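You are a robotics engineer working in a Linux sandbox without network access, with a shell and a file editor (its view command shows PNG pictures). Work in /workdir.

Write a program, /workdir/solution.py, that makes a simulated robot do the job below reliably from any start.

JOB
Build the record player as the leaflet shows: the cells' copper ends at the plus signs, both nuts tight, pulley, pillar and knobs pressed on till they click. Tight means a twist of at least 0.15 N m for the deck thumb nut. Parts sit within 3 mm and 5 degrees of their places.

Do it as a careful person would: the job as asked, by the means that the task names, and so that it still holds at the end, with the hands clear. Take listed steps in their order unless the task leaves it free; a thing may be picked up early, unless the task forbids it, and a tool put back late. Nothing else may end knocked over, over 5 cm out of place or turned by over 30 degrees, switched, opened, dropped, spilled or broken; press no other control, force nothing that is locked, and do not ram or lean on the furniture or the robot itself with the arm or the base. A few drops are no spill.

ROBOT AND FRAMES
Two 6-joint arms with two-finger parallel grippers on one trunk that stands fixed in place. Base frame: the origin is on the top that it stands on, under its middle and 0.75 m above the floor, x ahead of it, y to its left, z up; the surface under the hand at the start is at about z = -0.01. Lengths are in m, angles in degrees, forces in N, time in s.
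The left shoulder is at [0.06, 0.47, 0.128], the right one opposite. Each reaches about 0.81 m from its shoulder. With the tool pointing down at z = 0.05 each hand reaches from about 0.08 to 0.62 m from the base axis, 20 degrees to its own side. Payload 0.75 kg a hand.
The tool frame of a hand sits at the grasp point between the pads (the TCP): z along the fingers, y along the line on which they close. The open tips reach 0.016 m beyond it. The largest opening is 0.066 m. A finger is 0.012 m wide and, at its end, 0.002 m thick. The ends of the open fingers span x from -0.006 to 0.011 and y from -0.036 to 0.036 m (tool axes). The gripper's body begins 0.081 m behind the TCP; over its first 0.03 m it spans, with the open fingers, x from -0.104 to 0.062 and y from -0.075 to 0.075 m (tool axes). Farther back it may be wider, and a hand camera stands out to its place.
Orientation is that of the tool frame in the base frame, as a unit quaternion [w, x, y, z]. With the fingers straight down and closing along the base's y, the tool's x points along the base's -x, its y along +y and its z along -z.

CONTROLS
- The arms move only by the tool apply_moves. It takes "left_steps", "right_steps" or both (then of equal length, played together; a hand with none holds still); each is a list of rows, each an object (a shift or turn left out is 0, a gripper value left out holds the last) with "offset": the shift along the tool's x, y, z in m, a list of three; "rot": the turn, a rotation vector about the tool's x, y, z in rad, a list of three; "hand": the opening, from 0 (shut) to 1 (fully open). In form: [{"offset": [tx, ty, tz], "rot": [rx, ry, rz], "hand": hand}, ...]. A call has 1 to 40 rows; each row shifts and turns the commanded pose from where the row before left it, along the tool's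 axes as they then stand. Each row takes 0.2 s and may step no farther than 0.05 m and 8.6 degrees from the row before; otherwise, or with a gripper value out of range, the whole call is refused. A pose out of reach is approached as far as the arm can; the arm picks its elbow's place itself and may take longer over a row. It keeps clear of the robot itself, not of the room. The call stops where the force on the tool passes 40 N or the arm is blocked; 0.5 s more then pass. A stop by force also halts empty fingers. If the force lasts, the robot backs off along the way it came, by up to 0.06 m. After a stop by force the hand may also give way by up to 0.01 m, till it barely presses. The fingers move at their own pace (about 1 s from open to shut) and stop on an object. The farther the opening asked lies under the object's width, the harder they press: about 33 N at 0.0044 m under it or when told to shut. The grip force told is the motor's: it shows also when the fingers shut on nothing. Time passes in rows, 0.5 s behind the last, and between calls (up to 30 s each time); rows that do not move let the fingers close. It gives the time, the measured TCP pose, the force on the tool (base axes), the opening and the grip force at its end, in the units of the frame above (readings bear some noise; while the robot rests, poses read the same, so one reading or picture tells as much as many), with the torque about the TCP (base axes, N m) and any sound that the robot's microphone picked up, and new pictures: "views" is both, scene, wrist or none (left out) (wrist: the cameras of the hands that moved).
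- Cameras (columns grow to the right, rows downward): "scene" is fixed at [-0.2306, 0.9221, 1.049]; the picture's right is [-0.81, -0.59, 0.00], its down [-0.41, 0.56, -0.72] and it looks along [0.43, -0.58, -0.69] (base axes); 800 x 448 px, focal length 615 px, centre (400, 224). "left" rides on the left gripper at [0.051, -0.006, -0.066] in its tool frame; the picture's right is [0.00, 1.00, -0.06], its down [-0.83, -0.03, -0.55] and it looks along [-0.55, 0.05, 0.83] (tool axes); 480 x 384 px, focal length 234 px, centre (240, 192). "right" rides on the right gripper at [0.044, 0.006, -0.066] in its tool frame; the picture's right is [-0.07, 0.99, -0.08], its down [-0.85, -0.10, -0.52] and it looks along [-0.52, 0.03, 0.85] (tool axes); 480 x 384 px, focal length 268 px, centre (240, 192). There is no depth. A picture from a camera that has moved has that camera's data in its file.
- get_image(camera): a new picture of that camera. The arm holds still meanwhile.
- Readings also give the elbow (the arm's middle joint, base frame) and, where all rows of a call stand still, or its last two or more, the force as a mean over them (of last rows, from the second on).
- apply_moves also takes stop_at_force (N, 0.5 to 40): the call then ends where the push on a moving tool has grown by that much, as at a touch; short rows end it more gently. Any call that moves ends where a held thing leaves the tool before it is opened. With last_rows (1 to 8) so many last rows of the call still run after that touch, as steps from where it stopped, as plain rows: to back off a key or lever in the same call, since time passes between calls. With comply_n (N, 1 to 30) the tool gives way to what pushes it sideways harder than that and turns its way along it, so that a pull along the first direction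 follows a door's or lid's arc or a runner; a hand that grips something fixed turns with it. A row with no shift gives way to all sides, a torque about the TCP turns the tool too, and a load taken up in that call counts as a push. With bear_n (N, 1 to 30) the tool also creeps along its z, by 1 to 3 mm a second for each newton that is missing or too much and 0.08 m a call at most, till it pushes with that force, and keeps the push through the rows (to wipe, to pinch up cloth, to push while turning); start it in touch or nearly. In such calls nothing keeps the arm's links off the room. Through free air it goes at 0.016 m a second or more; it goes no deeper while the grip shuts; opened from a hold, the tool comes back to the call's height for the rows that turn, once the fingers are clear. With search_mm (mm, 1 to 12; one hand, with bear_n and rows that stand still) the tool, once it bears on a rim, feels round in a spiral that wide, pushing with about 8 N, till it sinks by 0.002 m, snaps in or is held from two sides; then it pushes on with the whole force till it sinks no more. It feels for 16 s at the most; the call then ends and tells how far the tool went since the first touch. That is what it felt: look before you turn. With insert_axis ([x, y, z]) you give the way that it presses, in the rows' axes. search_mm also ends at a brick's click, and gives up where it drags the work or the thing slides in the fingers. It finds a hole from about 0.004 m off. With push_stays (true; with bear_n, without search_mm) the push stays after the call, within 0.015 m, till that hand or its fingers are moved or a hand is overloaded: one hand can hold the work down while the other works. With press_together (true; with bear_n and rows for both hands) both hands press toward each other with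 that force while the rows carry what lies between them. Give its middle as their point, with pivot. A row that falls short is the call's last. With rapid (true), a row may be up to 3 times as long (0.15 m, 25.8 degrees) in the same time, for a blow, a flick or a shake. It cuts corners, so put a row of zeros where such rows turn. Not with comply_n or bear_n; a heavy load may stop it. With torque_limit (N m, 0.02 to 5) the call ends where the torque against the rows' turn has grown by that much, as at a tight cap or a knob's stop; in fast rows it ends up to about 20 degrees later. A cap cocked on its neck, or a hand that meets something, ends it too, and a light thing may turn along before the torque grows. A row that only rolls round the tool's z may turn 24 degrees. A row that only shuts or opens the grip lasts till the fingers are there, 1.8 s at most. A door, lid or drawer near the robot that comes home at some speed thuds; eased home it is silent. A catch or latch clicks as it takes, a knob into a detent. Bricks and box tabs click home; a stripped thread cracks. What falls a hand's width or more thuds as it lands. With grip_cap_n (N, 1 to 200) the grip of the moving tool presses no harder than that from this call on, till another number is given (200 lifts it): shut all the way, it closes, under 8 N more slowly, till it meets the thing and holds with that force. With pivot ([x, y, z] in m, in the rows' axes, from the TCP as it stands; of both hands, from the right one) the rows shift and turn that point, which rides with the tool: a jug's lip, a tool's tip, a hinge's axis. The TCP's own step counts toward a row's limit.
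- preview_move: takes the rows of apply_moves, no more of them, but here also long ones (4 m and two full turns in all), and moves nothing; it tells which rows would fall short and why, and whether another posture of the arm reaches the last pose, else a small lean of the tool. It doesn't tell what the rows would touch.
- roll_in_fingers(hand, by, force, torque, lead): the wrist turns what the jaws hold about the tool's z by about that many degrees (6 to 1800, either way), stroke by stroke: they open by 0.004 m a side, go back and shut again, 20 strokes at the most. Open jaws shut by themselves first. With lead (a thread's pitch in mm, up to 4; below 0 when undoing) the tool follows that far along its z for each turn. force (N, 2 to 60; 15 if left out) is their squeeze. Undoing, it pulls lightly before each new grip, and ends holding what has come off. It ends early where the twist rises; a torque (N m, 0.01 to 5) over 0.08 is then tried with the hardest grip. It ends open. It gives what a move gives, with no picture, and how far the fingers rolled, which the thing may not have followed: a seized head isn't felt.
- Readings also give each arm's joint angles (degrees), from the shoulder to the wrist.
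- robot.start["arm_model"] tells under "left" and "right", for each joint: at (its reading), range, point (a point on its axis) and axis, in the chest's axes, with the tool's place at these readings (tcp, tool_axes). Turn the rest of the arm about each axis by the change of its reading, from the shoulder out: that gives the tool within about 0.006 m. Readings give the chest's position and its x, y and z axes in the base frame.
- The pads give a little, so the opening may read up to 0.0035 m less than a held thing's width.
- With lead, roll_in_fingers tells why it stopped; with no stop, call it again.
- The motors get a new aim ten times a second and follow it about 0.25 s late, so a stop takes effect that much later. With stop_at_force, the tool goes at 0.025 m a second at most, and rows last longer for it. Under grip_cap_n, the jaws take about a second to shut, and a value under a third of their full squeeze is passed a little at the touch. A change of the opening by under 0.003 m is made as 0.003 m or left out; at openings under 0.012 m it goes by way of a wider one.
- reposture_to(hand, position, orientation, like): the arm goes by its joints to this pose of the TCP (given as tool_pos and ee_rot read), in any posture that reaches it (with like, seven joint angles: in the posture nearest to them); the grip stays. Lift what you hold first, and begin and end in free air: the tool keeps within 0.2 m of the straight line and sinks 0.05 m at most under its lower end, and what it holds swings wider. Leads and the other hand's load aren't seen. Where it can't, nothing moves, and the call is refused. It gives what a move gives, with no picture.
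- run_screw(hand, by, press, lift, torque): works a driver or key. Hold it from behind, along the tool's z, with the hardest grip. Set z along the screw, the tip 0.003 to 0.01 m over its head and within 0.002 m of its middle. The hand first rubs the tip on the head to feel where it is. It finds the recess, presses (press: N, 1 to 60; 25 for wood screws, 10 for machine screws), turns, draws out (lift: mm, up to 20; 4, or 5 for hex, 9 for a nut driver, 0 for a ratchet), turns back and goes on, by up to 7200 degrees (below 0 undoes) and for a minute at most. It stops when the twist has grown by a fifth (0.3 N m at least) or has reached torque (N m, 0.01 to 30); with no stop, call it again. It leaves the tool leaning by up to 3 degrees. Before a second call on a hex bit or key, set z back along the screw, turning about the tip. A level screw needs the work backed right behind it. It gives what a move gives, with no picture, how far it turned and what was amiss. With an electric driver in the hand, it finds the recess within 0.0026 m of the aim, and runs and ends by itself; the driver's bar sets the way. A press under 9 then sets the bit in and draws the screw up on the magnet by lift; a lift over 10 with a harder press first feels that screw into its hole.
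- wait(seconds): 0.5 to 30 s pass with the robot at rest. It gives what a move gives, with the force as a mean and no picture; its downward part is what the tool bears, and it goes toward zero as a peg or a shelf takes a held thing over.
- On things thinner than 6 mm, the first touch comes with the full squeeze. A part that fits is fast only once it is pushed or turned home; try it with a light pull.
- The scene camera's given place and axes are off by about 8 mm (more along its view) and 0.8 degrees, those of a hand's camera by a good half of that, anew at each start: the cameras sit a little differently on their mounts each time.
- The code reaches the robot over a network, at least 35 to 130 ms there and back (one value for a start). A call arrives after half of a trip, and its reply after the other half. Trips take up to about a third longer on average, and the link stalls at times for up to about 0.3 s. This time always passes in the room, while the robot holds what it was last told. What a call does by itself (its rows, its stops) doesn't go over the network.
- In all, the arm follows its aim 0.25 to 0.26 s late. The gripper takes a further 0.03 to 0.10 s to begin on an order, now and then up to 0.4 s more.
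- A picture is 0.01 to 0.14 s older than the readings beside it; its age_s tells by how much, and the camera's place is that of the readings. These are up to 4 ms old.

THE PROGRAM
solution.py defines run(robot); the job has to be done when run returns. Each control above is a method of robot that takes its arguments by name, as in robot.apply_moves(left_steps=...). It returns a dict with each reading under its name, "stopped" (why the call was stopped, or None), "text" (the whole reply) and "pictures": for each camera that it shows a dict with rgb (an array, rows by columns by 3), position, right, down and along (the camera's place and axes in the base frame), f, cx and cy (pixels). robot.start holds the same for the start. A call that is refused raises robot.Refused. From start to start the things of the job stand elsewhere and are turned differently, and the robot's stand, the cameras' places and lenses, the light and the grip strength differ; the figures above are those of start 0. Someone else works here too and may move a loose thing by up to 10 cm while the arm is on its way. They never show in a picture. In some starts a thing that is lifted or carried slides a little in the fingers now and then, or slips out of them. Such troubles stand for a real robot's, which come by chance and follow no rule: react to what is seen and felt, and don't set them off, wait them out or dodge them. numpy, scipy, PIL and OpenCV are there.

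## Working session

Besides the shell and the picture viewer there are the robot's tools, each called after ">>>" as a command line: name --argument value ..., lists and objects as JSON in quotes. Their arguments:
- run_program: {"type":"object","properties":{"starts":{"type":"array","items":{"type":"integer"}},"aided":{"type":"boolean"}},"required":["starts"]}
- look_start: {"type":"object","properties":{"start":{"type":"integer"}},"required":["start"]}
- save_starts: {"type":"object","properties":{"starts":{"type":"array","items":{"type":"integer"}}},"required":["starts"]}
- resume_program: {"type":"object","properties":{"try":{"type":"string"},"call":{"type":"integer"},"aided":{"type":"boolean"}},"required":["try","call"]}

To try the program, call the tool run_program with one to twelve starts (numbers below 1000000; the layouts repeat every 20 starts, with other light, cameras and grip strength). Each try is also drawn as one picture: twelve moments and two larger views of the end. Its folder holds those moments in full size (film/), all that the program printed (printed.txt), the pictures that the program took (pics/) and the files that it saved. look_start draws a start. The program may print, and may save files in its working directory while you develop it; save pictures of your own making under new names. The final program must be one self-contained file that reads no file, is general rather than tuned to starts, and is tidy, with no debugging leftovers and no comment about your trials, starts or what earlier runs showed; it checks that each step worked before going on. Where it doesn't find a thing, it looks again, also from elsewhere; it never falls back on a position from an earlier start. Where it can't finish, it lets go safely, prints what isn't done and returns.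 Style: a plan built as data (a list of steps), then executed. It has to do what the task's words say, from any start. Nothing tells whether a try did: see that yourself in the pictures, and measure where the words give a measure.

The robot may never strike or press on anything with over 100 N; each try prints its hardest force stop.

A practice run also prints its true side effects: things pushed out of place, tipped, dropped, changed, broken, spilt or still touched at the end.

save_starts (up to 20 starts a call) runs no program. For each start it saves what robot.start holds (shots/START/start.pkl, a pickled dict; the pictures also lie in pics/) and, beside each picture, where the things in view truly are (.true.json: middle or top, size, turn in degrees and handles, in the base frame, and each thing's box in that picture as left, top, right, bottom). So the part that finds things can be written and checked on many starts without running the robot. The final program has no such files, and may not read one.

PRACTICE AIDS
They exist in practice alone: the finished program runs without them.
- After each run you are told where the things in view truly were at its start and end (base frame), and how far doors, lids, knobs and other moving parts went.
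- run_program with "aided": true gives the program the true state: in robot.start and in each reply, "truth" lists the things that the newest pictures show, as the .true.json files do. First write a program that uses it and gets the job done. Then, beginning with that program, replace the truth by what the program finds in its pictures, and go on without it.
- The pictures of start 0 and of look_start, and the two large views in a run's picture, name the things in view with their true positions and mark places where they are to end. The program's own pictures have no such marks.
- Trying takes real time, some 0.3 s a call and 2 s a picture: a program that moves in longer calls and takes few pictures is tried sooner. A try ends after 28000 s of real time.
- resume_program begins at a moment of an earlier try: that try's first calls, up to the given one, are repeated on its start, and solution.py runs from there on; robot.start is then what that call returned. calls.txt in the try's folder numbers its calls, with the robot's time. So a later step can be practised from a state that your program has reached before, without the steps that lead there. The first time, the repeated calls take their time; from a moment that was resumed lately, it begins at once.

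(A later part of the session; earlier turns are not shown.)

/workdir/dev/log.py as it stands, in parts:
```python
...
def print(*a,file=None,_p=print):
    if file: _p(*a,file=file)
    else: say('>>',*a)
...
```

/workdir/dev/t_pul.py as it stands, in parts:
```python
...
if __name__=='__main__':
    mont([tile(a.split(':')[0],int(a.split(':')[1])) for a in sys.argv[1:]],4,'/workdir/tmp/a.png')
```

>>> run_program --starts '[120,121,122,123,124,125,126,127,128,129]'

```text
start 120: the program ran to its end; ended at 2052 s after 1252 calls; force stops 0; side effects: none; picture: runs/039_start120/film.png
truly, at the start (base frame, m): record player case middle [0.435, 0.076, 0.033], turned -90.0 degrees; turntable motor middle [0.237, -0.114, 0.028], turned -93.0 degrees; small loudspeaker middle [0.2, -0.255, 0.016], turned -124.0 degrees; baby cell middle [0.301, 0.166, 0.014], turned -93.0 degrees; baby cell middle [0.259, 0.093, 0.014], turned 87.0 degrees; deck plate middle [0.397, 0.37, 0.026], turned 167.0 degrees; idler wheel middle [0.316, -0.173, 0.007], turned -93.0 degrees; turntable platter middle [0.448, -0.184, 0.014], turned 166.0 degrees; tone arm middle [0.151, 0.172, -0.001], turned -128.0 degrees; counterweight middle [0.222, 0.283, 0.01], turned 93.0 degrees; deck thumb nut middle [0.404, -0.327, 0.008], turned 165.0 degrees; motor pulley middle [0.315, -0.109, 0.008], turned -93.0 degrees; tone arm pillar middle [0.335, -0.225, 0.013], turned -171.0 degrees; push-on control cap middle [0.246, -0.331, 0.01], turned -50.0 degrees; push-on control cap middle [0.342, -0.356, -0.002], turned -175.0 degrees; grey project board middle [0.374, 0.071, 0.002], turned -93.0 degrees
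truly, at the end (base frame, m): record player case middle [0.434, 0.077, 0.033], turned -89.0 degrees; turntable motor middle [0.499, 0.018, 0.037], turned -61.0 degrees; deck plate middle [0.434, 0.077, 0.063], turned -89.0 degrees; idler wheel middle [0.498, 0.042, 0.061], turned -91.0 degrees; turntable platter middle [0.439, 0.112, 0.068], turned 66.0 degrees; tone arm middle [0.45, -0.027, 0.076], turned -88.0 degrees; counterweight middle [0.511, -0.026, 0.075], turned -88.0 degrees; deck thumb nut middle [0.356, -0.042, 0.057], turned -8.0 degrees; deck thumb nut middle [0.512, 0.197, 0.057], turned 4.0 degrees; motor pulley middle [0.499, 0.018, 0.061], turned -72.0 degrees; tone arm pillar middle [0.489, -0.027, 0.062], turned -46.0 degrees; push-on control cap middle [0.357, 0.042, 0.062], turned -79.0 degrees; push-on control cap middle [0.357, 0.003, 0.062], turned 157.0 degrees
Done: speaker in its ring
Done: motor in its ring
Done: first cell, copper end at the plus sign
Done: second cell, copper end at the plus sign
Done: deck over the studs
Done: first nut tight
Done: second nut tight
Done: pillar pressed in
Done: pulley pressed on
Done: first knob pressed on
Done: second knob pressed on
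Done: idler on its pin
Done: platter on its boss
Done: tone arm on the pillar and in its rest
Done: counterweight on the tone arm

start 121: the program ran to its end; ended at 1874 s after 1050 calls; force stops 0; side effects: none; picture: runs/039_start121/film.png
truly, at the start (base frame, m): record player case middle [0.36, -0.002, 0.032], turned -101.0 degrees; turntable motor middle [0.148, -0.153, 0.027], turned -103.0 degrees; small loudspeaker middle [0.135, -0.229, 0.015], turned -103.0 degrees; baby cell middle [0.136, 0.177, 0.003], turned -40.0 degrees; baby cell middle [0.128, 0.102, 0.003], turned 74.0 degrees; deck plate middle [0.377, 0.273, 0.026], turned 168.0 degrees; idler wheel middle [0.215, -0.222, 0.007], turned -103.0 degrees; turntable platter middle [0.321, -0.241, 0.014], turned 120.0 degrees; tone arm middle [0.238, 0.007, 0.011], turned 167.0 degrees; counterweight middle [0.32, 0.167, 0.011], turned 167.0 degrees; deck thumb nut middle [0.282, -0.368, 0.008], turned 71.0 degrees; deck thumb nut middle [0.316, -0.377, 0.008], turned -98.0 degrees; motor pulley middle [0.224, -0.161, 0.008], turned -103.0 degrees; tone arm pillar middle [0.224, -0.289, 0.021], turned -172.0 degrees; push-on control cap middle [0.091, -0.354, 0.01], turned -34.0 degrees; push-on control cap middle [0.215, -0.372, 0.01], turned -97.0 degrees
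truly, at the end (base frame, m): record player case middle [0.36, -0.002, 0.032], turned -101.0 degrees; deck plate middle [0.36, -0.002, 0.062], turned -101.0 degrees; idler wheel middle [0.415, -0.049, 0.06], turned -75.0 degrees; turntable platter middle [0.371, 0.03, 0.067], turned 90.0 degrees; tone arm middle [0.354, -0.105, 0.074], turned -101.0 degrees; counterweight middle [0.413, -0.117, 0.074], turned 79.0 degrees; deck thumb nut middle [0.261, -0.102, 0.056], turned 46.0 degrees; deck thumb nut middle [0.458, 0.097, 0.056], turned 154.0 degrees; motor pulley middle [0.411, -0.071, 0.06], turned -107.0 degrees; tone arm pillar middle [0.392, -0.113, 0.061], turned -15.0 degrees; push-on control cap middle [0.272, -0.058, 0.061], turned -105.0 degrees; push-on control cap middle [0.279, -0.021, 0.061], turned -38.0 degrees
Done: speaker in its ring
Done: motor in its ring
Done: first cell, copper end at the plus sign
Done: second cell, copper end at the plus sign
Done: deck over the studs
Done: first nut tight
Done: second nut tight
Done: pillar pressed in
Done: pulley pressed on
Done: first knob pressed on
Done: second knob pressed on
Done: idler on its pin
Done: platter on its boss
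Done: tone arm on the pillar and in its rest
Done: counterweight on the tone arm

start 122: the program ran to its end; ended at 1684 s after 1030 calls; force stops 0; side effects: none; picture: runs/039_start122/film.png
truly, at the start (base frame, m): record player case middle [0.424, -0.004, 0.04], turned -89.0 degrees; turntable motor middle [0.224, -0.203, 0.035], turned -90.0 degrees; small loudspeaker middle [0.252, -0.465, 0.011], turned 66.0 degrees; baby cell middle [0.228, 0.137, 0.022], turned 2.0 degrees; baby cell middle [0.154, 0.075, 0.016], turned 7.0 degrees; deck plate middle [0.359, 0.279, 0.034], turned 180.0 degrees; idler wheel middle [0.307, -0.257, 0.014], turned -90.0 degrees; turntable platter middle [0.439, -0.295, 0.021], turned 59.0 degrees; tone arm middle [0.279, -0.021, 0.018], turned 180.0 degrees; counterweight middle [0.187, 0.021, 0.017], turned 30.0 degrees; deck thumb nut middle [0.47, -0.402, 0.015], turned -107.0 degrees; deck thumb nut middle [0.321, -0.416, 0.015], turned 88.0 degrees; motor pulley middle [0.303, -0.193, 0.015], turned -90.0 degrees; tone arm pillar middle [0.348, -0.293, 0.02], turned 31.0 degrees; push-on control cap middle [0.28, -0.298, 0.017], turned -104.0 degrees; push-on control cap middle [0.4, -0.386, 0.017], turned 60.0 degrees
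truly, at the end (base frame, m): record player case middle [0.424, -0.004, 0.04], turned -89.0 degrees; deck plate middle [0.424, -0.004, 0.071], turned -89.0 degrees; idler wheel middle [0.49, -0.04, 0.069], turned -17.0 degrees; turntable platter middle [0.428, 0.03, 0.077], turned 121.0 degrees; tone arm middle [0.441, -0.11, 0.084], turned -89.0 degrees; counterweight middle [0.503, -0.109, 0.084], turned -88.0 degrees; deck thumb nut middle [0.502, 0.118, 0.065], turned -57.0 degrees; deck thumb nut middle [0.346, -0.126, 0.065], turned -8.0 degrees; motor pulley middle [0.49, -0.063, 0.069], turned -90.0 degrees; tone arm pillar middle [0.481, -0.109, 0.07], turned 92.0 degrees; push-on control cap middle [0.346, -0.042, 0.07], turned -72.0 degrees; push-on control cap middle [0.347, -0.081, 0.07], turned -168.0 degrees
Done: speaker in its ring
Done: motor in its ring
Done: first cell, copper end at the plus sign
Done: second cell, copper end at the plus sign
deck over the studs: stopped in row 5 (left hand): the held thing left the tool; the commanded pose is now the measured one; looking again
Done: deck over the studs
Done: first nut tight
Done: second nut tight
Done: pillar pressed in
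Done: pulley pressed on
Done: first knob pressed on
Done: second knob pressed on
Done: idler on its pin
Done: platter on its boss
Done: tone arm on the pillar and in its rest
Done: counterweight on the tone arm

start 123: the program ran to its end; ended at 2237 s after 1384 calls; force stops 0; side effects: player pillar is still touched; player arm is still touched; player weight is still touched; picture: runs/039_start123/film.png
truly, at the start (base frame, m): record player case middle [0.391, 0.032, 0.037], turned -81.0 degrees; turntable motor middle [0.188, -0.149, 0.032], turned -92.0 degrees; small loudspeaker middle [0.095, -0.253, 0.008], turned -69.0 degrees; baby cell middle [0.101, 0.108, 0.007], turned -62.0 degrees; baby cell middle [0.206, 0.056, 0.019], turned 88.0 degrees; deck plate middle [0.35, 0.303, 0.03], turned -174.0 degrees; idler wheel middle [0.268, -0.205, 0.011], turned -92.0 degrees; turntable platter middle [0.388, -0.246, 0.018], turned 123.0 degrees; tone arm middle [0.248, 0.025, 0.015], turned 178.0 degrees; counterweight middle [0.137, 0.107, 0.002], turned -116.0 degrees; deck thumb nut middle [0.328, -0.37, 0.012], turned 92.0 degrees; deck thumb nut middle [0.448, -0.35, 0.012], turned -161.0 degrees; motor pulley middle [0.265, -0.143, 0.012], turned -92.0 degrees; tone arm pillar middle [0.265, -0.272, 0.029], turned 108.0 degrees; push-on control cap middle [0.197, -0.336, 0.014], turned -74.0 degrees; push-on control cap middle [0.279, -0.359, 0.014], turned -123.0 degrees
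truly, at the end (base frame, m): record player case middle [0.388, 0.033, 0.037], turned -82.0 degrees; deck plate middle [0.388, 0.033, 0.067], turned -82.0 degrees; idler wheel middle [0.456, 0.006, 0.065], turned -134.0 degrees; turntable platter middle [0.388, 0.067, 0.072], turned 1.0 degrees; tone arm middle [0.333, -0.494, 0.257], turned 82.0 degrees; counterweight middle [0.285, -0.489, 0.226], turned 74.0 degrees; deck thumb nut middle [0.328, -0.094, 0.061], turned 30.0 degrees; deck thumb nut middle [0.449, 0.159, 0.061], turned 57.0 degrees; motor pulley middle [0.46, -0.016, 0.065], turned -66.0 degrees; tone arm pillar middle [0.301, -0.491, 0.234], turned -111.0 degrees; push-on control cap middle [0.317, -0.012, 0.066], turned 26.0 degrees; push-on control cap middle [0.323, -0.05, 0.066], turned -15.0 degrees
Done: speaker in its ring
Done: motor in its ring
Done: first cell, copper end at the plus sign
Done: second cell, copper end at the plus sign
Done: deck over the studs
Done: first nut tight
Done: second nut tight
Done: pillar pressed in
Done: pulley pressed on
Done: first knob pressed on
Done: second knob pressed on
Done: idler on its pin
Done: platter on its boss
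Done: tone arm on the pillar and in its rest
counterweight on the tone arm: the counterweight has turned in the fingers; looking again
counterweight on the tone arm: the hand cannot bring the counterweight there; looking again
counterweight on the tone arm: the hand cannot bring the counterweight there; looking again
counterweight on the tone arm: the hand cannot bring the counterweight there; looking again
counterweight on the tone arm: the hand cannot bring the counterweight there; looking again
counterweight on the tone arm: the hand cannot bring the counterweight there; looking again
counterweight on the tone arm: the hand cannot bring the counterweight there; looking again
counterweight on the tone arm: the hand cannot bring the counterweight there; looking again
counterweight on the tone arm: the hand cannot bring the counterweight there; looking again
counterweight on the tone arm: the hand cannot bring the counterweight there; looking again
counterweight on the tone arm: the hand cannot bring the counterweight there; looking again
counterweight on the tone arm: the hand cannot bring the counterweight there; looking again
counterweight on the tone arm: the hand cannot bring the counterweight there; looking again
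counterweight on the tone arm: the hand cannot bring the counterweight there; looking again
counterweight on the tone arm: the hand cannot bring the counterweight there; looking again
counterweight on the tone arm: the hand cannot bring the counterweight there; looking again
counterweight on the tone arm: the hand cannot bring the counterweight there; looking again
Gave up: the counterweight would not go home. Not done: counterweight on the tone arm

start 124: the program ran to its end; ended at 2109 s after 1332 calls; force stops 0; side effects: none; picture: runs/039_start124/film.png
truly, at the start (base frame, m): record player case middle [0.426, 0.004, 0.039], turned -94.0 degrees; turntable motor middle [0.236, -0.163, 0.034], turned -91.0 degrees; small loudspeaker middle [0.169, -0.372, 0.011], turned -69.0 degrees; baby cell middle [0.248, 0.12, 0.021], turned 89.0 degrees; baby cell middle [0.248, 0.04, 0.021], turned 89.0 degrees; deck plate middle [0.372, 0.315, 0.033], turned 4.0 degrees; idler wheel middle [0.316, -0.216, 0.014], turned -91.0 degrees; turntable platter middle [0.438, -0.259, 0.021], turned -41.0 degrees; tone arm middle [0.175, 0.105, 0.006], turned 4.0 degrees; counterweight middle [0.233, -0.054, 0.017], turned -91.0 degrees; deck thumb nut middle [0.347, -0.348, 0.015], turned 84.0 degrees; deck thumb nut middle [0.424, -0.426, 0.003], turned -49.0 degrees; motor pulley middle [0.312, -0.155, 0.015], turned -91.0 degrees; tone arm pillar middle [0.316, -0.282, 0.031], turned 18.0 degrees; push-on control cap middle [0.238, -0.312, 0.017], turned 75.0 degrees; push-on control cap middle [0.468, -0.432, 0.005], turned 179.0 degrees
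truly, at the end (base frame, m): record player case middle [0.425, 0.005, 0.039], turned -93.0 degrees; deck plate middle [0.425, 0.005, 0.069], turned -93.0 degrees; idler wheel middle [0.486, -0.034, 0.067], turned -144.0 degrees; turntable platter middle [0.432, 0.038, 0.074], turned -175.0 degrees; tone arm middle [0.434, -0.098, 0.081], turned -94.0 degrees; counterweight middle [0.493, -0.102, 0.08], turned -94.0 degrees; deck thumb nut middle [0.341, -0.106, 0.063], turned -49.0 degrees; deck thumb nut middle [0.509, 0.116, 0.063], turned -30.0 degrees; motor pulley middle [0.483, -0.057, 0.067], turned -111.0 degrees; tone arm pillar middle [0.472, -0.1, 0.068], turned -55.0 degrees; push-on control cap middle [0.348, -0.025, 0.068], turned -37.0 degrees; push-on control cap middle [0.346, -0.063, 0.068], turned -177.0 degrees
Done: speaker in its ring
Done: motor in its ring
Done: first cell, copper end at the plus sign
Done: second cell, copper end at the plus sign
Done: deck over the studs
Done: first nut tight
second nut tight: the nut is not where it was; looking again
Done: second nut tight
Done: pillar pressed in
Done: pulley pressed on
Done: first knob pressed on
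Done: second knob pressed on
Done: idler on its pin
Done: platter on its boss
Done: tone arm on the pillar and in its rest
Done: counterweight on the tone arm

start 125: the program ran to its end; ended at 2355 s after 1531 calls; force stops 0; side effects: none; picture: runs/039_start125/film.png
truly, at the start (base frame, m): record player case middle [0.439, -0.031, 0.034], turned -86.0 degrees; turntable motor middle [0.249, -0.221, 0.03], turned -89.0 degrees; small loudspeaker middle [0.219, -0.322, 0.018], turned -170.0 degrees; baby cell middle [0.147, 0.095, 0.005], turned -145.0 degrees; baby cell middle [0.256, -0.013, 0.016], turned 91.0 degrees; deck plate middle [0.374, 0.268, 0.028], turned -179.0 degrees; idler wheel middle [0.332, -0.273, 0.009], turned -89.0 degrees; turntable platter middle [0.448, -0.303, 0.016], turned -112.0 degrees; tone arm middle [0.3, -0.042, 0.013], turned -179.0 degrees; counterweight middle [0.157, -0.021, 0.001], turned -141.0 degrees; deck thumb nut middle [0.355, -0.465, -0.002], turned -82.0 degrees; deck thumb nut middle [0.546, -0.454, -0.002], turned 59.0 degrees; motor pulley middle [0.326, -0.21, 0.01], turned -89.0 degrees; tone arm pillar middle [0.333, -0.341, 0.026], turned -89.0 degrees; push-on control cap middle [0.238, -0.432, 0.012], turned 129.0 degrees; push-on control cap middle [0.375, -0.416, 0.012], turned 162.0 degrees
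truly, at the end (base frame, m): record player case middle [0.434, -0.029, 0.034], turned -84.0 degrees; turntable motor middle [0.504, -0.081, 0.039], turned -70.0 degrees; deck plate middle [0.433, -0.028, 0.065], turned -84.0 degrees; idler wheel middle [0.5, -0.058, 0.063], turned 117.0 degrees; turntable platter middle [0.435, 0.006, 0.07], turned -66.0 degrees; tone arm middle [0.457, -0.13, 0.077], turned -85.0 degrees; counterweight middle [0.518, -0.125, 0.077], turned 95.0 degrees; deck thumb nut middle [0.367, -0.154, 0.059], turned -67.0 degrees; deck thumb nut middle [0.502, 0.096, 0.059], turned -76.0 degrees; motor pulley middle [0.504, -0.081, 0.063], turned -56.0 degrees; push-on control cap middle [0.363, -0.108, 0.064], turned -134.0 degrees; push-on control cap middle [0.359, -0.07, 0.064], turned -122.0 degrees
Done: speaker in its ring
Done: motor in its ring
Done: first cell, copper end at the plus sign
Done: second cell, copper end at the plus sign
Done: deck over the studs
Done: first nut tight
Done: second nut tight
Done: pillar pressed in
Done: pulley pressed on
Done: first knob pressed on
Done: second knob pressed on
Done: idler on its pin
Done: platter on its boss
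tone arm on the pillar and in its rest: stopped in row 7 (right hand): the held thing left the tool; the commanded pose is now the measured one; looking again
tone arm on the pillar and in its rest: stopped in row 6 (right hand): the held thing left the tool; the commanded pose is now the measured one; looking again
Done: tone arm on the pillar and in its rest
Done: counterweight on the tone arm

start 126: the program ran to its end; ended at 2397 s after 1461 calls; force stops 0; side effects: none; picture: runs/039_start126/film.png
truly, at the start (base frame, m): record player case middle [0.426, -0.029, 0.041], turned -80.0 degrees; turntable motor middle [0.286, -0.246, 0.036], turned -80.0 degrees; small loudspeaker middle [0.23, -0.406, 0.013], turned -66.0 degrees; baby cell middle [0.104, 0.151, 0.012], turned 49.0 degrees; baby cell middle [0.211, -0.055, 0.023], turned -70.0 degrees; deck plate middle [0.322, 0.242, 0.035], turned -167.0 degrees; idler wheel middle [0.374, -0.283, 0.016], turned -80.0 degrees; turntable platter middle [0.51, -0.26, 0.023], turned 49.0 degrees; tone arm middle [0.306, -0.065, 0.02], turned -170.0 degrees; counterweight middle [0.166, -0.079, 0.008], turned -30.0 degrees; deck thumb nut middle [0.433, -0.41, 0.017], turned 99.0 degrees; deck thumb nut middle [0.618, -0.376, 0.011], turned 142.0 degrees; motor pulley middle [0.358, -0.223, 0.017], turned -80.0 degrees; tone arm pillar middle [0.386, -0.348, 0.033], turned -80.0 degrees; push-on control cap middle [0.311, -0.473, 0.007], turned -39.0 degrees; push-on control cap middle [0.569, -0.376, 0.019], turned 148.0 degrees
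truly, at the end (base frame, m): record player case middle [0.424, -0.028, 0.041], turned -80.0 degrees; deck plate middle [0.424, -0.027, 0.071], turned -80.0 degrees; idler wheel middle [0.491, -0.051, 0.069], turned -90.0 degrees; turntable platter middle [0.423, 0.007, 0.076], turned 69.0 degrees; tone arm middle [0.456, -0.125, 0.083], turned -80.0 degrees; counterweight middle [0.515, -0.115, 0.082], turned -80.0 degrees; deck thumb nut middle [0.369, -0.155, 0.065], turned 165.0 degrees; deck thumb nut middle [0.479, 0.099, 0.065], turned 4.0 degrees; motor pulley middle [0.496, -0.073, 0.069], turned -105.0 degrees; tone arm pillar middle [0.493, -0.118, 0.07], turned -92.0 degrees; push-on control cap middle [0.363, -0.111, 0.07], turned 87.0 degrees; push-on control cap middle [0.356, -0.074, 0.07], turned -83.0 degrees
Done: speaker in its ring
Done: motor in its ring
Done: first cell, copper end at the plus sign
second cell, copper end at the plus sign: stopped in row 6 (left hand): the held thing left the tool; the commanded pose is now the measured one; looking again
Done: second cell, copper end at the plus sign
Done: deck over the studs
Done: first nut tight
second nut tight: stopped in row 21 (right hand): the held thing left the tool; the commanded pose is now the measured one; looking again
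second nut tight: stopped in row 5 (left hand): the held thing left the tool; the commanded pose is now the measured one; looking again
second nut tight: stopped in row 7 (left hand): the held thing left the tool; the commanded pose is now the measured one; looking again
Done: second nut tight
Done: pillar pressed in
Done: pulley pressed on
Done: first knob pressed on
Done: second knob pressed on
Done: idler on its pin
Done: platter on its boss
Done: tone arm on the pillar and in its rest
Done: counterweight on the tone arm

start 127: the program ran to its end; ended at 2611 s after 1380 calls; force stops 0; side effects: none; picture: runs/039_start127/film.png
truly, at the start (base frame, m): record player case middle [0.43, 0.057, 0.033], turned -79.0 degrees; turntable motor middle [0.283, -0.175, 0.028], turned -83.0 degrees; small loudspeaker middle [0.222, -0.38, 0.005], turned 105.0 degrees; baby cell middle [0.17, 0.164, 0.004], turned 2.0 degrees; baby cell middle [0.163, 0.042, 0.004], turned -7.0 degrees; deck plate middle [0.361, 0.298, 0.027], turned -175.0 degrees; idler wheel middle [0.368, -0.216, 0.008], turned -83.0 degrees; turntable platter middle [0.511, -0.194, 0.015], turned 12.0 degrees; tone arm middle [0.313, 0.003, 0.012], turned -173.0 degrees; counterweight middle [0.21, 0.111, 0.012], turned 143.0 degrees; deck thumb nut middle [0.484, -0.326, 0.009], turned 111.0 degrees; deck thumb nut middle [0.482, -0.442, -0.002], turned -113.0 degrees; motor pulley middle [0.356, -0.156, 0.009], turned -83.0 degrees; tone arm pillar middle [0.375, -0.252, 0.022], turned 153.0 degrees; push-on control cap middle [0.26, -0.279, 0.011], turned -142.0 degrees; push-on control cap middle [0.419, -0.354, 0.011], turned -95.0 degrees
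truly, at the end (base frame, m): record player case middle [0.428, 0.058, 0.033], turned -78.0 degrees; turntable motor middle [0.5, 0.015, 0.037], turned -161.0 degrees; deck plate middle [0.428, 0.058, 0.062], turned -78.0 degrees; idler wheel middle [0.495, 0.037, 0.06], turned 109.0 degrees; turntable platter middle [0.426, 0.091, 0.067], turned 5.0 degrees; tone arm middle [0.462, -0.037, 0.074], turned -79.0 degrees; counterweight middle [0.52, -0.026, 0.074], turned 101.0 degrees; deck thumb nut middle [0.377, -0.069, 0.056], turned 17.0 degrees; deck thumb nut middle [0.479, 0.185, 0.056], turned -62.0 degrees; tone arm pillar middle [0.499, -0.029, 0.061], turned 127.0 degrees; push-on control cap middle [0.362, 0.01, 0.061], turned -29.0 degrees; push-on control cap middle [0.37, -0.026, 0.061], turned -44.0 degrees
Done: speaker in its ring
Done: motor in its ring
Done: first cell, copper end at the plus sign
Done: second cell, copper end at the plus sign
deck over the studs: stopped in row 14 (left hand): the held thing left the tool; the commanded pose is now the measured one; looking again
Done: deck over the studs
Done: first nut tight
Done: second nut tight
Done: pillar pressed in
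Done: pulley pressed on
Done: first knob pressed on
Done: second knob pressed on
Done: idler on its pin
Done: platter on its boss
tone arm on the pillar and in its rest: the tone arm is not where it was; looking again
tone arm on the pillar and in its rest: the fingers missed the tone arm; looking again
Done: tone arm on the pillar and in its rest
Done: counterweight on the tone arm

start 128: the program ran to its end; ended at 1869 s after 1213 calls; force stops 0; side effects: none; picture: runs/039_start128/film.png
truly, at the start (base frame, m): record player case middle [0.406, -0.044, 0.04], turned -83.0 degrees; turntable motor middle [0.246, -0.261, 0.035], turned -83.0 degrees; small loudspeaker middle [0.274, -0.505, 0.011], turned 89.0 degrees; baby cell middle [0.173, 0.073, 0.021], turned -133.0 degrees; baby cell middle [0.212, -0.003, 0.022], turned 48.0 degrees; deck plate middle [0.326, 0.221, 0.033], turned -170.0 degrees; idler wheel middle [0.349, -0.286, 0.014], turned -60.0 degrees; turntable platter middle [0.479, -0.316, 0.021], turned -54.0 degrees; tone arm middle [0.277, -0.074, 0.018], turned -173.0 degrees; counterweight middle [0.134, -0.045, 0.006], turned 1.0 degrees; deck thumb nut middle [0.406, -0.446, 0.015], turned 30.0 degrees; deck thumb nut middle [0.373, -0.399, 0.015], turned 91.0 degrees; motor pulley middle [0.323, -0.242, 0.015], turned -83.0 degrees; tone arm pillar middle [0.343, -0.374, 0.032], turned -160.0 degrees; push-on control cap middle [0.489, -0.437, 0.017], turned -171.0 degrees; push-on control cap middle [0.288, -0.417, 0.017], turned 53.0 degrees
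truly, at the end (base frame, m): record player case middle [0.403, -0.042, 0.04], turned -82.0 degrees; turntable motor middle [0.476, -0.093, 0.045], turned -75.0 degrees; deck plate middle [0.404, -0.043, 0.071], turned -82.0 degrees; idler wheel middle [0.473, -0.071, 0.069], turned 167.0 degrees; turntable platter middle [0.404, -0.008, 0.076], turned -15.0 degrees; tone arm middle [0.432, -0.146, 0.084], turned -83.0 degrees; counterweight middle [0.494, -0.138, 0.083], turned -83.0 degrees; deck thumb nut middle [0.466, 0.088, 0.065], turned -137.0 degrees; deck thumb nut middle [0.34, -0.173, 0.065], turned -94.0 degrees; motor pulley middle [0.476, -0.093, 0.069], turned -114.0 degrees; tone arm pillar middle [0.472, -0.141, 0.07], turned -142.0 degrees; push-on control cap middle [0.336, -0.128, 0.07], turned 46.0 degrees; push-on control cap middle [0.33, -0.089, 0.07], turned -141.0 degrees
Done: speaker in its ring
Done: motor in its ring
Done: first cell, copper end at the plus sign
Done: second cell, copper end at the plus sign
Done: deck over the studs
Done: first nut tight
Done: second nut tight
Done: pillar pressed in
Done: pulley pressed on
Done: first knob pressed on
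Done: second knob pressed on
Done: idler on its pin
Done: platter on its boss
Done: tone arm on the pillar and in its rest
Done: counterweight on the tone arm

start 129: the program ran to its end; ended at 1937 s after 1237 calls; force stops 0; side effects: none; picture: runs/039_start129/film.png
truly, at the start (base frame, m): record player case middle [0.37, -0.013, 0.04], turned -105.0 degrees; turntable motor middle [0.153, -0.147, 0.035], turned -103.0 degrees; small loudspeaker middle [0.033, -0.327, 0.012], turned -42.0 degrees; baby cell middle [0.194, 0.133, 0.022], turned -78.0 degrees; baby cell middle [0.108, 0.073, 0.011], turned 109.0 degrees; deck plate middle [0.392, 0.294, 0.034], turned 165.0 degrees; idler wheel middle [0.219, -0.216, 0.015], turned -103.0 degrees; turntable platter middle [0.333, -0.243, 0.022], turned -109.0 degrees; tone arm middle [0.244, 0.012, 0.019], turned 167.0 degrees; counterweight middle [0.201, 0.021, 0.019], turned 36.0 degrees; deck thumb nut middle [0.357, -0.38, 0.016], turned 0.0 degrees; motor pulley middle [0.229, -0.155, 0.016], turned -103.0 degrees; tone arm pillar middle [0.204, -0.281, 0.032], turned -103.0 degrees; push-on control cap middle [0.368, -0.441, 0.006], turned -114.0 degrees; grey project board middle [0.316, 0.01, 0.01], turned -103.0 degrees; record player leaflet middle [0.581, -0.105, 0.131], turned -103.0 degrees
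truly, at the end (base frame, m): record player case middle [0.369, -0.012, 0.04], turned -104.0 degrees; deck plate middle [0.37, -0.013, 0.07], turned -104.0 degrees; idler wheel middle [0.421, -0.064, 0.068], turned -119.0 degrees; turntable platter middle [0.383, 0.018, 0.075], turned -93.0 degrees; tone arm middle [0.358, -0.116, 0.082], turned -105.0 degrees; counterweight middle [0.416, -0.132, 0.082], turned -105.0 degrees; deck thumb nut middle [0.265, -0.105, 0.064], turned 62.0 degrees; deck thumb nut middle [0.474, 0.081, 0.064], turned 171.0 degrees; motor pulley middle [0.415, -0.085, 0.068], turned 119.0 degrees; tone arm pillar middle [0.395, -0.126, 0.069], turned -107.0 degrees; push-on control cap middle [0.288, -0.027, 0.069], turned -68.0 degrees; push-on control cap middle [0.278, -0.064, 0.069], turned -64.0 degrees
Done: speaker in its ring
Done: motor in its ring
Done: first cell, copper end at the plus sign
Done: second cell, copper end at the plus sign
Done: deck over the studs
Done: first nut tight
second nut tight: the nut is not where it was; looking again
Done: second nut tight
Done: pillar pressed in
Done: pulley pressed on
Done: first knob pressed on
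Done: second knob pressed on
Done: idler on its pin
Done: platter on its boss
Done: tone arm on the pillar and in its rest
Done: counterweight on the tone arm
```

```bash
cd /workdir && cp solution.py /tmp/solution_run039.py && ls runs/039_start123 && ls runs/039_start123/pics | tail -24 && grep -n get_image runs/039_start123/calls.txt | tail -14 && tail -150 runs/039_start123/calls.txt | cut -c1-220 | awk 'NR%6==0'
```

```text
calls.txt
film
film.png
pics
printed.txt
solution.py
788_left.json
788_left.png
796_left.json
796_left.png
860_left.json
860_left.png
924_left.json
924_left.png
966_left.json
966_left.png
977_left.json
977_left.png
980_left.json
980_left.png
984_right.json
984_right.png
986_right.json
986_right.png
988_right.json
988_right.png
994_right.json
994_right.png
996_right.json
996_right.png
1350:1350 2133.9 s get_image
1352:1352 2137.2 s get_image
1354:1354 2147.9 s get_image
1356:1356 2151.8 s get_image
1358:1358 2164.1 s get_image
1360:1360 2168.2 s get_image
1362:1362 2171.6 s get_image
1364:1364 2174.8 s get_image
1366:1366 2185.7 s get_image
1368:1368 2190.2 s get_image
1370:1370 2194.2 s get_image
1372:1372 2197.6 s get_image
1375:1375 2216.1 s get_image
1383:1383 2231.5 s get_image
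1240 1908.1 s apply_moves
1246 1915.9 s apply_moves
1252 1922.8 s apply_moves
1258 1931.9 s apply_moves
1264 1951.2 s apply_moves
1270 1964.3 s apply_moves
1276 1972.3 s apply_moves
1282 1979.2 s apply_moves
1288 1986.2 s apply_moves
1294 1998.0 s apply_moves
1300 2038.7 s apply_moves
1306 2065.1 s apply_moves
1312 2075.1 s apply_moves
1318 2082.4 s apply_moves
1324 2099.1 s apply_moves
1330 2108.2 s apply_moves
1336 2115.5 s apply_moves
1342 2122.5 s apply_moves
1348 2130.8 s apply_moves
1354 2147.9 s get_image
1360 2168.2 s get_image
1366 2185.7 s get_image
1372 2197.6 s get_image
1378 2220.1 s apply_moves
1384 2236.8 s apply_moves
```

View /workdir/runs/039_start123/film.png

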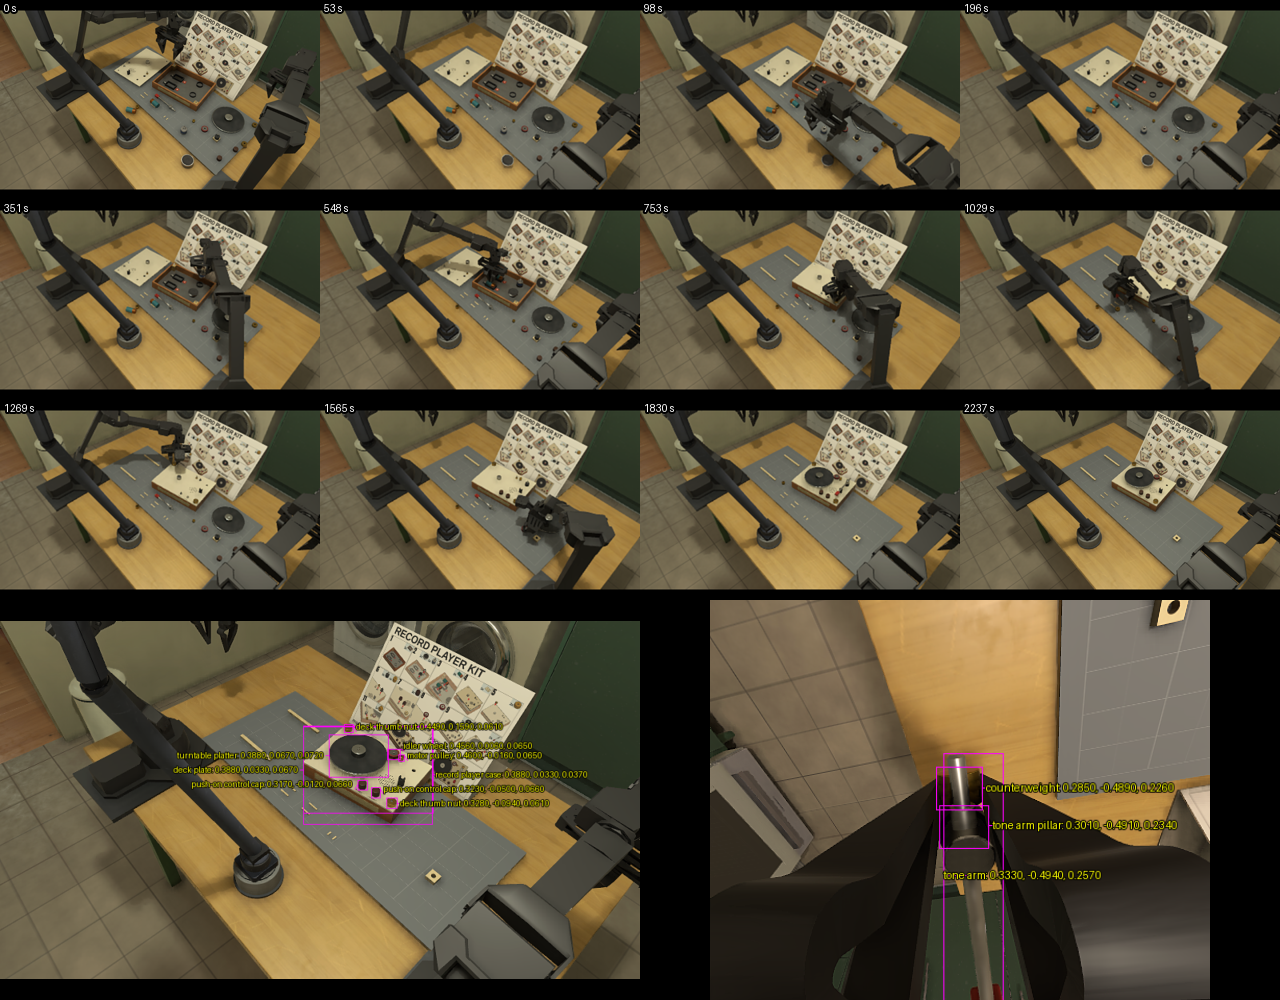

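```bash
cd /workdir && cat > dev/pics.py <<'E'
import sys,glob,cv2,numpy as np,os
# pics.py run/start lo hi cols [scale]
r,s=sys.argv[1].split('/'); lo,hi,cols=map(int,sys.argv[2:5]); k=float(sys.argv[5]) if len(sys.argv)>5 else .66
F=sorted((int(os.path.basename(f).split('_')[0]),f) for f in glob.glob(f'/workdir/runs/{r}_start{s}/pics/*.png'))
I=[]
for n,f in F:
    if lo<=n<=hi and 'scene' not in f:
        im=cv2.imread(f); im=(255*(im/255)**.6).astype(np.uint8); im=cv2.resize(im,None,fx=k,fy=k,interpolation=cv2.INTER_AREA)
        I.append(cv2.putText(im,os.path.basename(f)[:-4],(3,14),0,.5,(0,255,255)))
while len(I)%cols: I.append(I[0]*0)
cv2.imwrite('/workdir/tmp/a.png',np.vstack([np.hstack(I[i:i+cols]) for i in range(0,len(I),cols)])); print(len(I))
E
ls runs/039_start123/pics/*.png | wc -l; grep get_image runs/039_start123/calls.txt | tail -42 | awk '{printf "%s:%s ",$1,$2}'; python3 dev/pics.py 039/123 1200 1400 6
```

```text
217
1208:1837.5 1215:1851.9 1217:1854.2 1233:1877.0 1235:1882.0 1237:1892.6 1239:1899.2 1242:1910.7 1259:1932.0 1261:1937.6 1263:1947.4 1265:1951.2 1267:1960.3 1273:1968.5 1275:1970.8 1293:1994.4 1295:1998.0 1297:2025.5 1299:2032.9 1301:2038.8 1303:2042.6 1305:2063.3 1311:2072.6 1321:2087.3 1323:2092.9 1325:2099.2 1331:2108.2 1333:2111.1 1350:2133.9 1352:2137.2 1354:2147.9 1356:2151.8 1358:2164.1 1360:2168.2 1362:2171.6 1364:2174.8 1366:2185.7 1368:2190.2 1370:2194.2 1372:2197.6 1375:2216.1 1383:2231.5 48
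```

View /workdir/tmp/a.png

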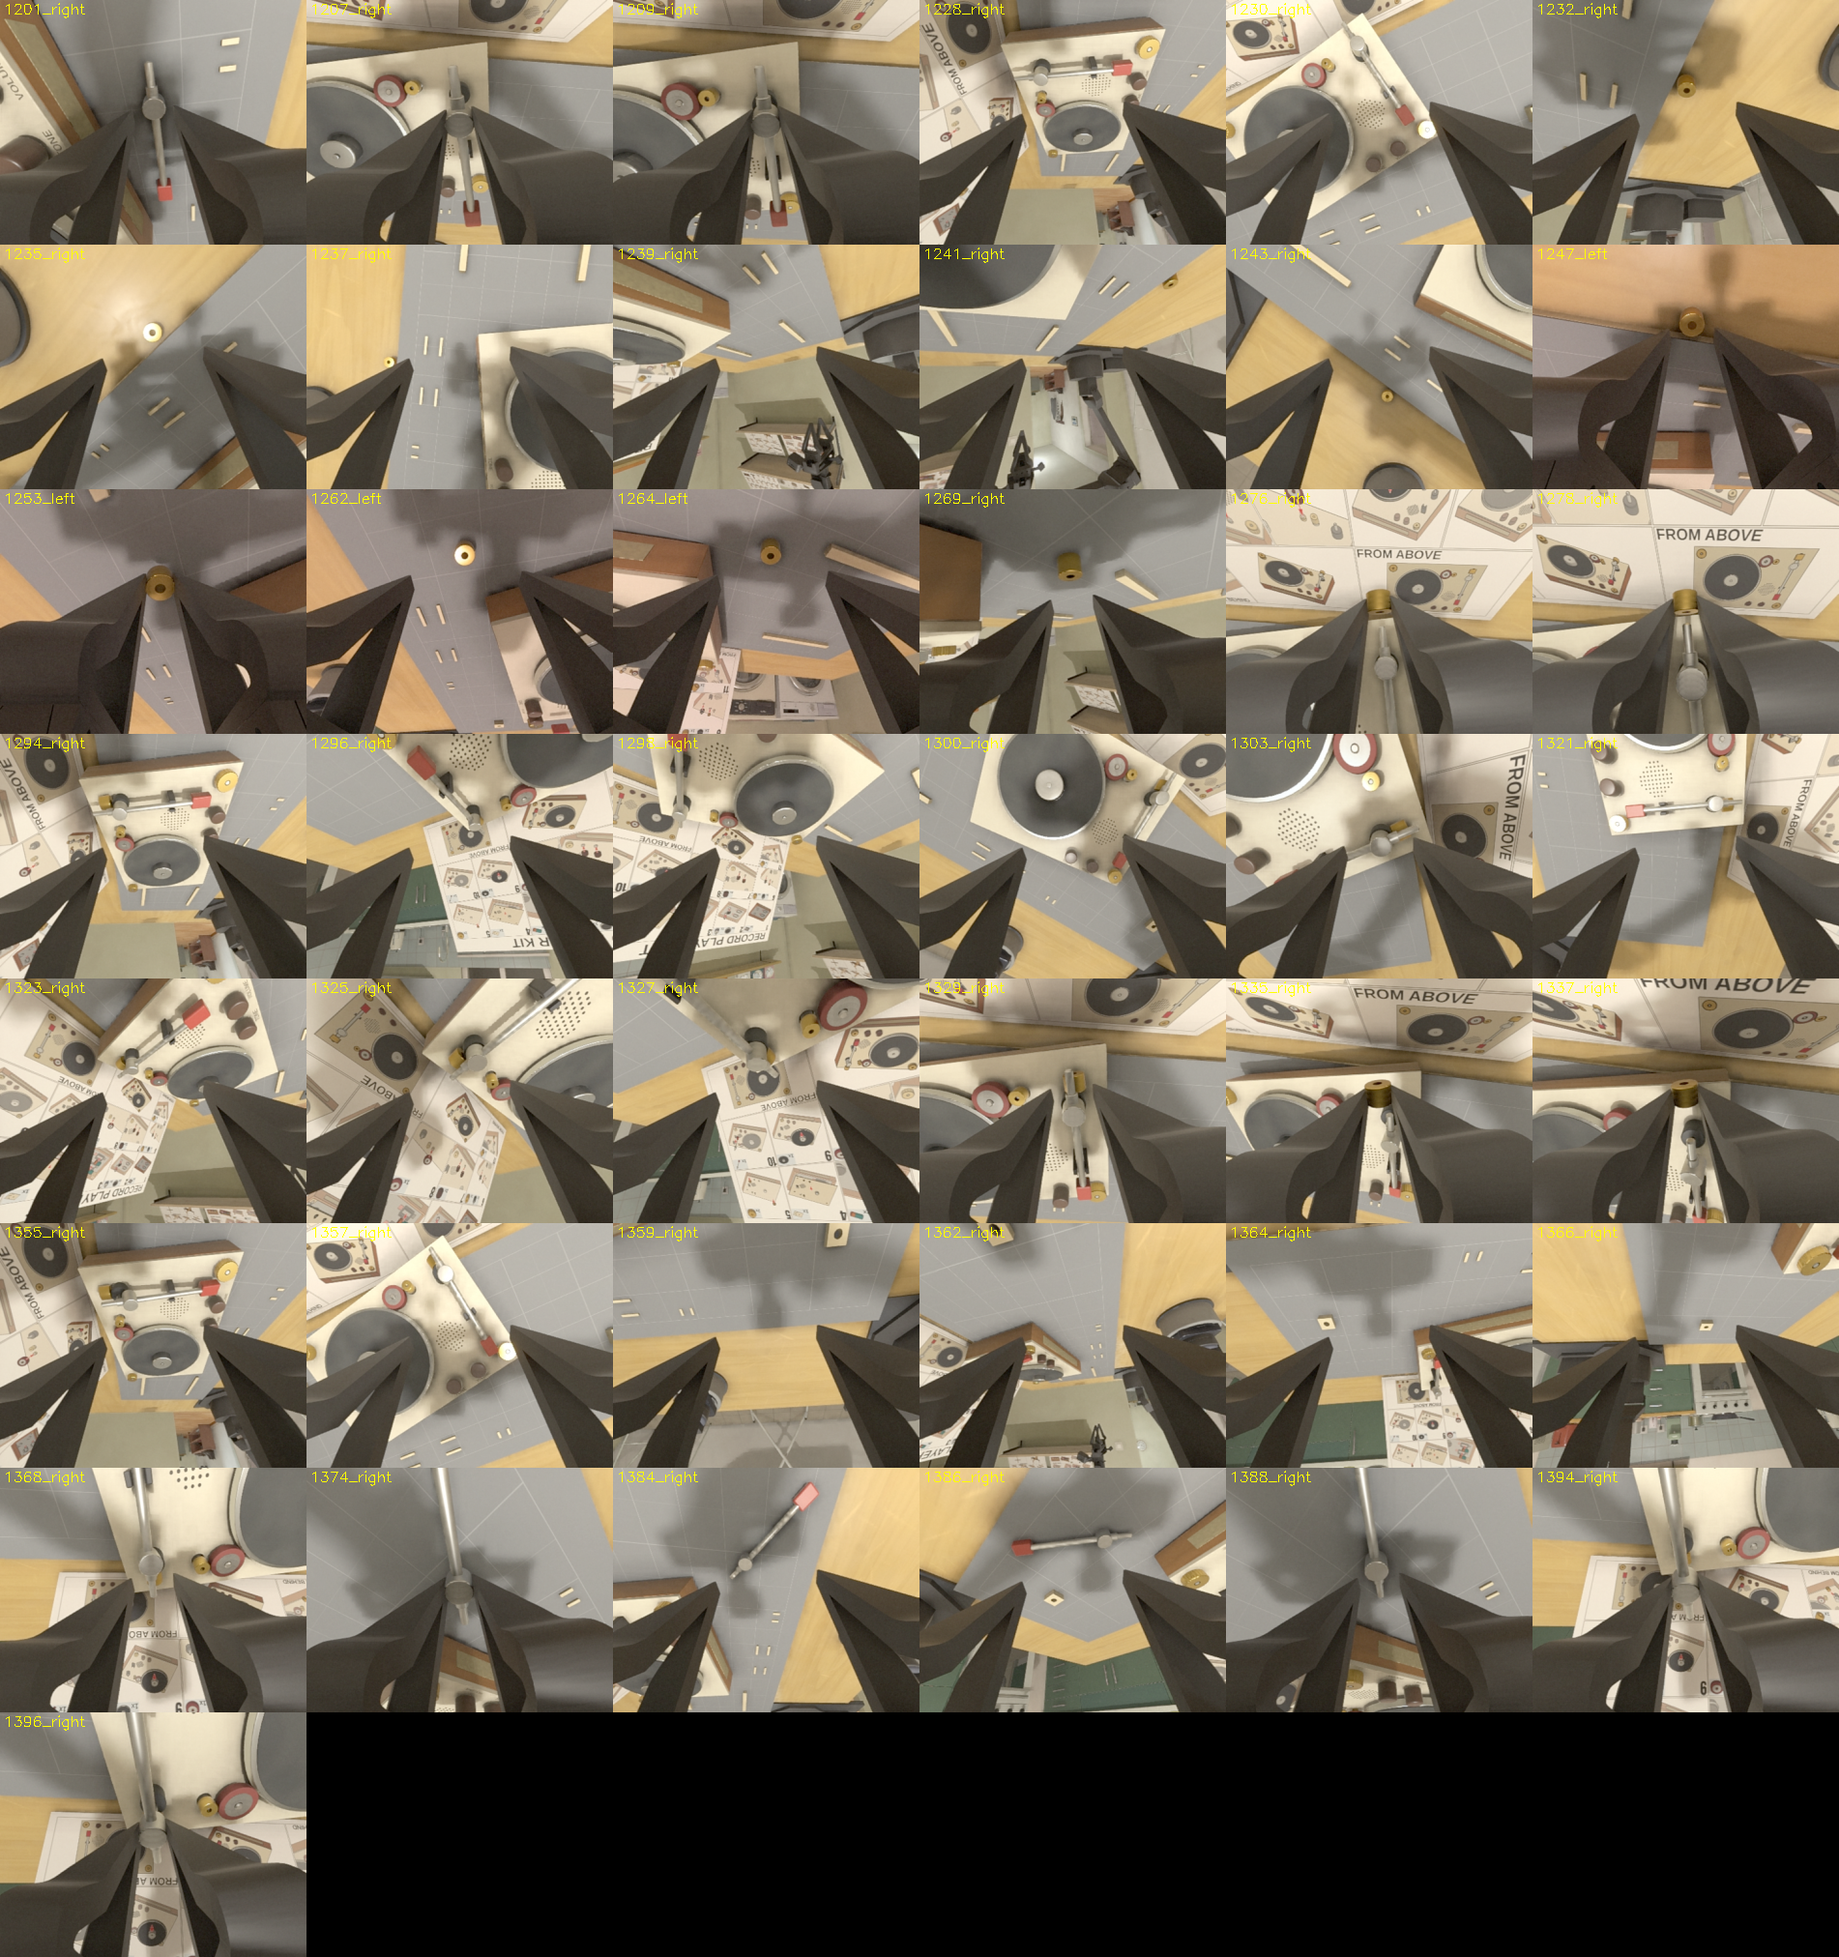

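```bash
cd /workdir && python3 dev/pics.py 039/123 1397 2000 6
```

```text
18
```

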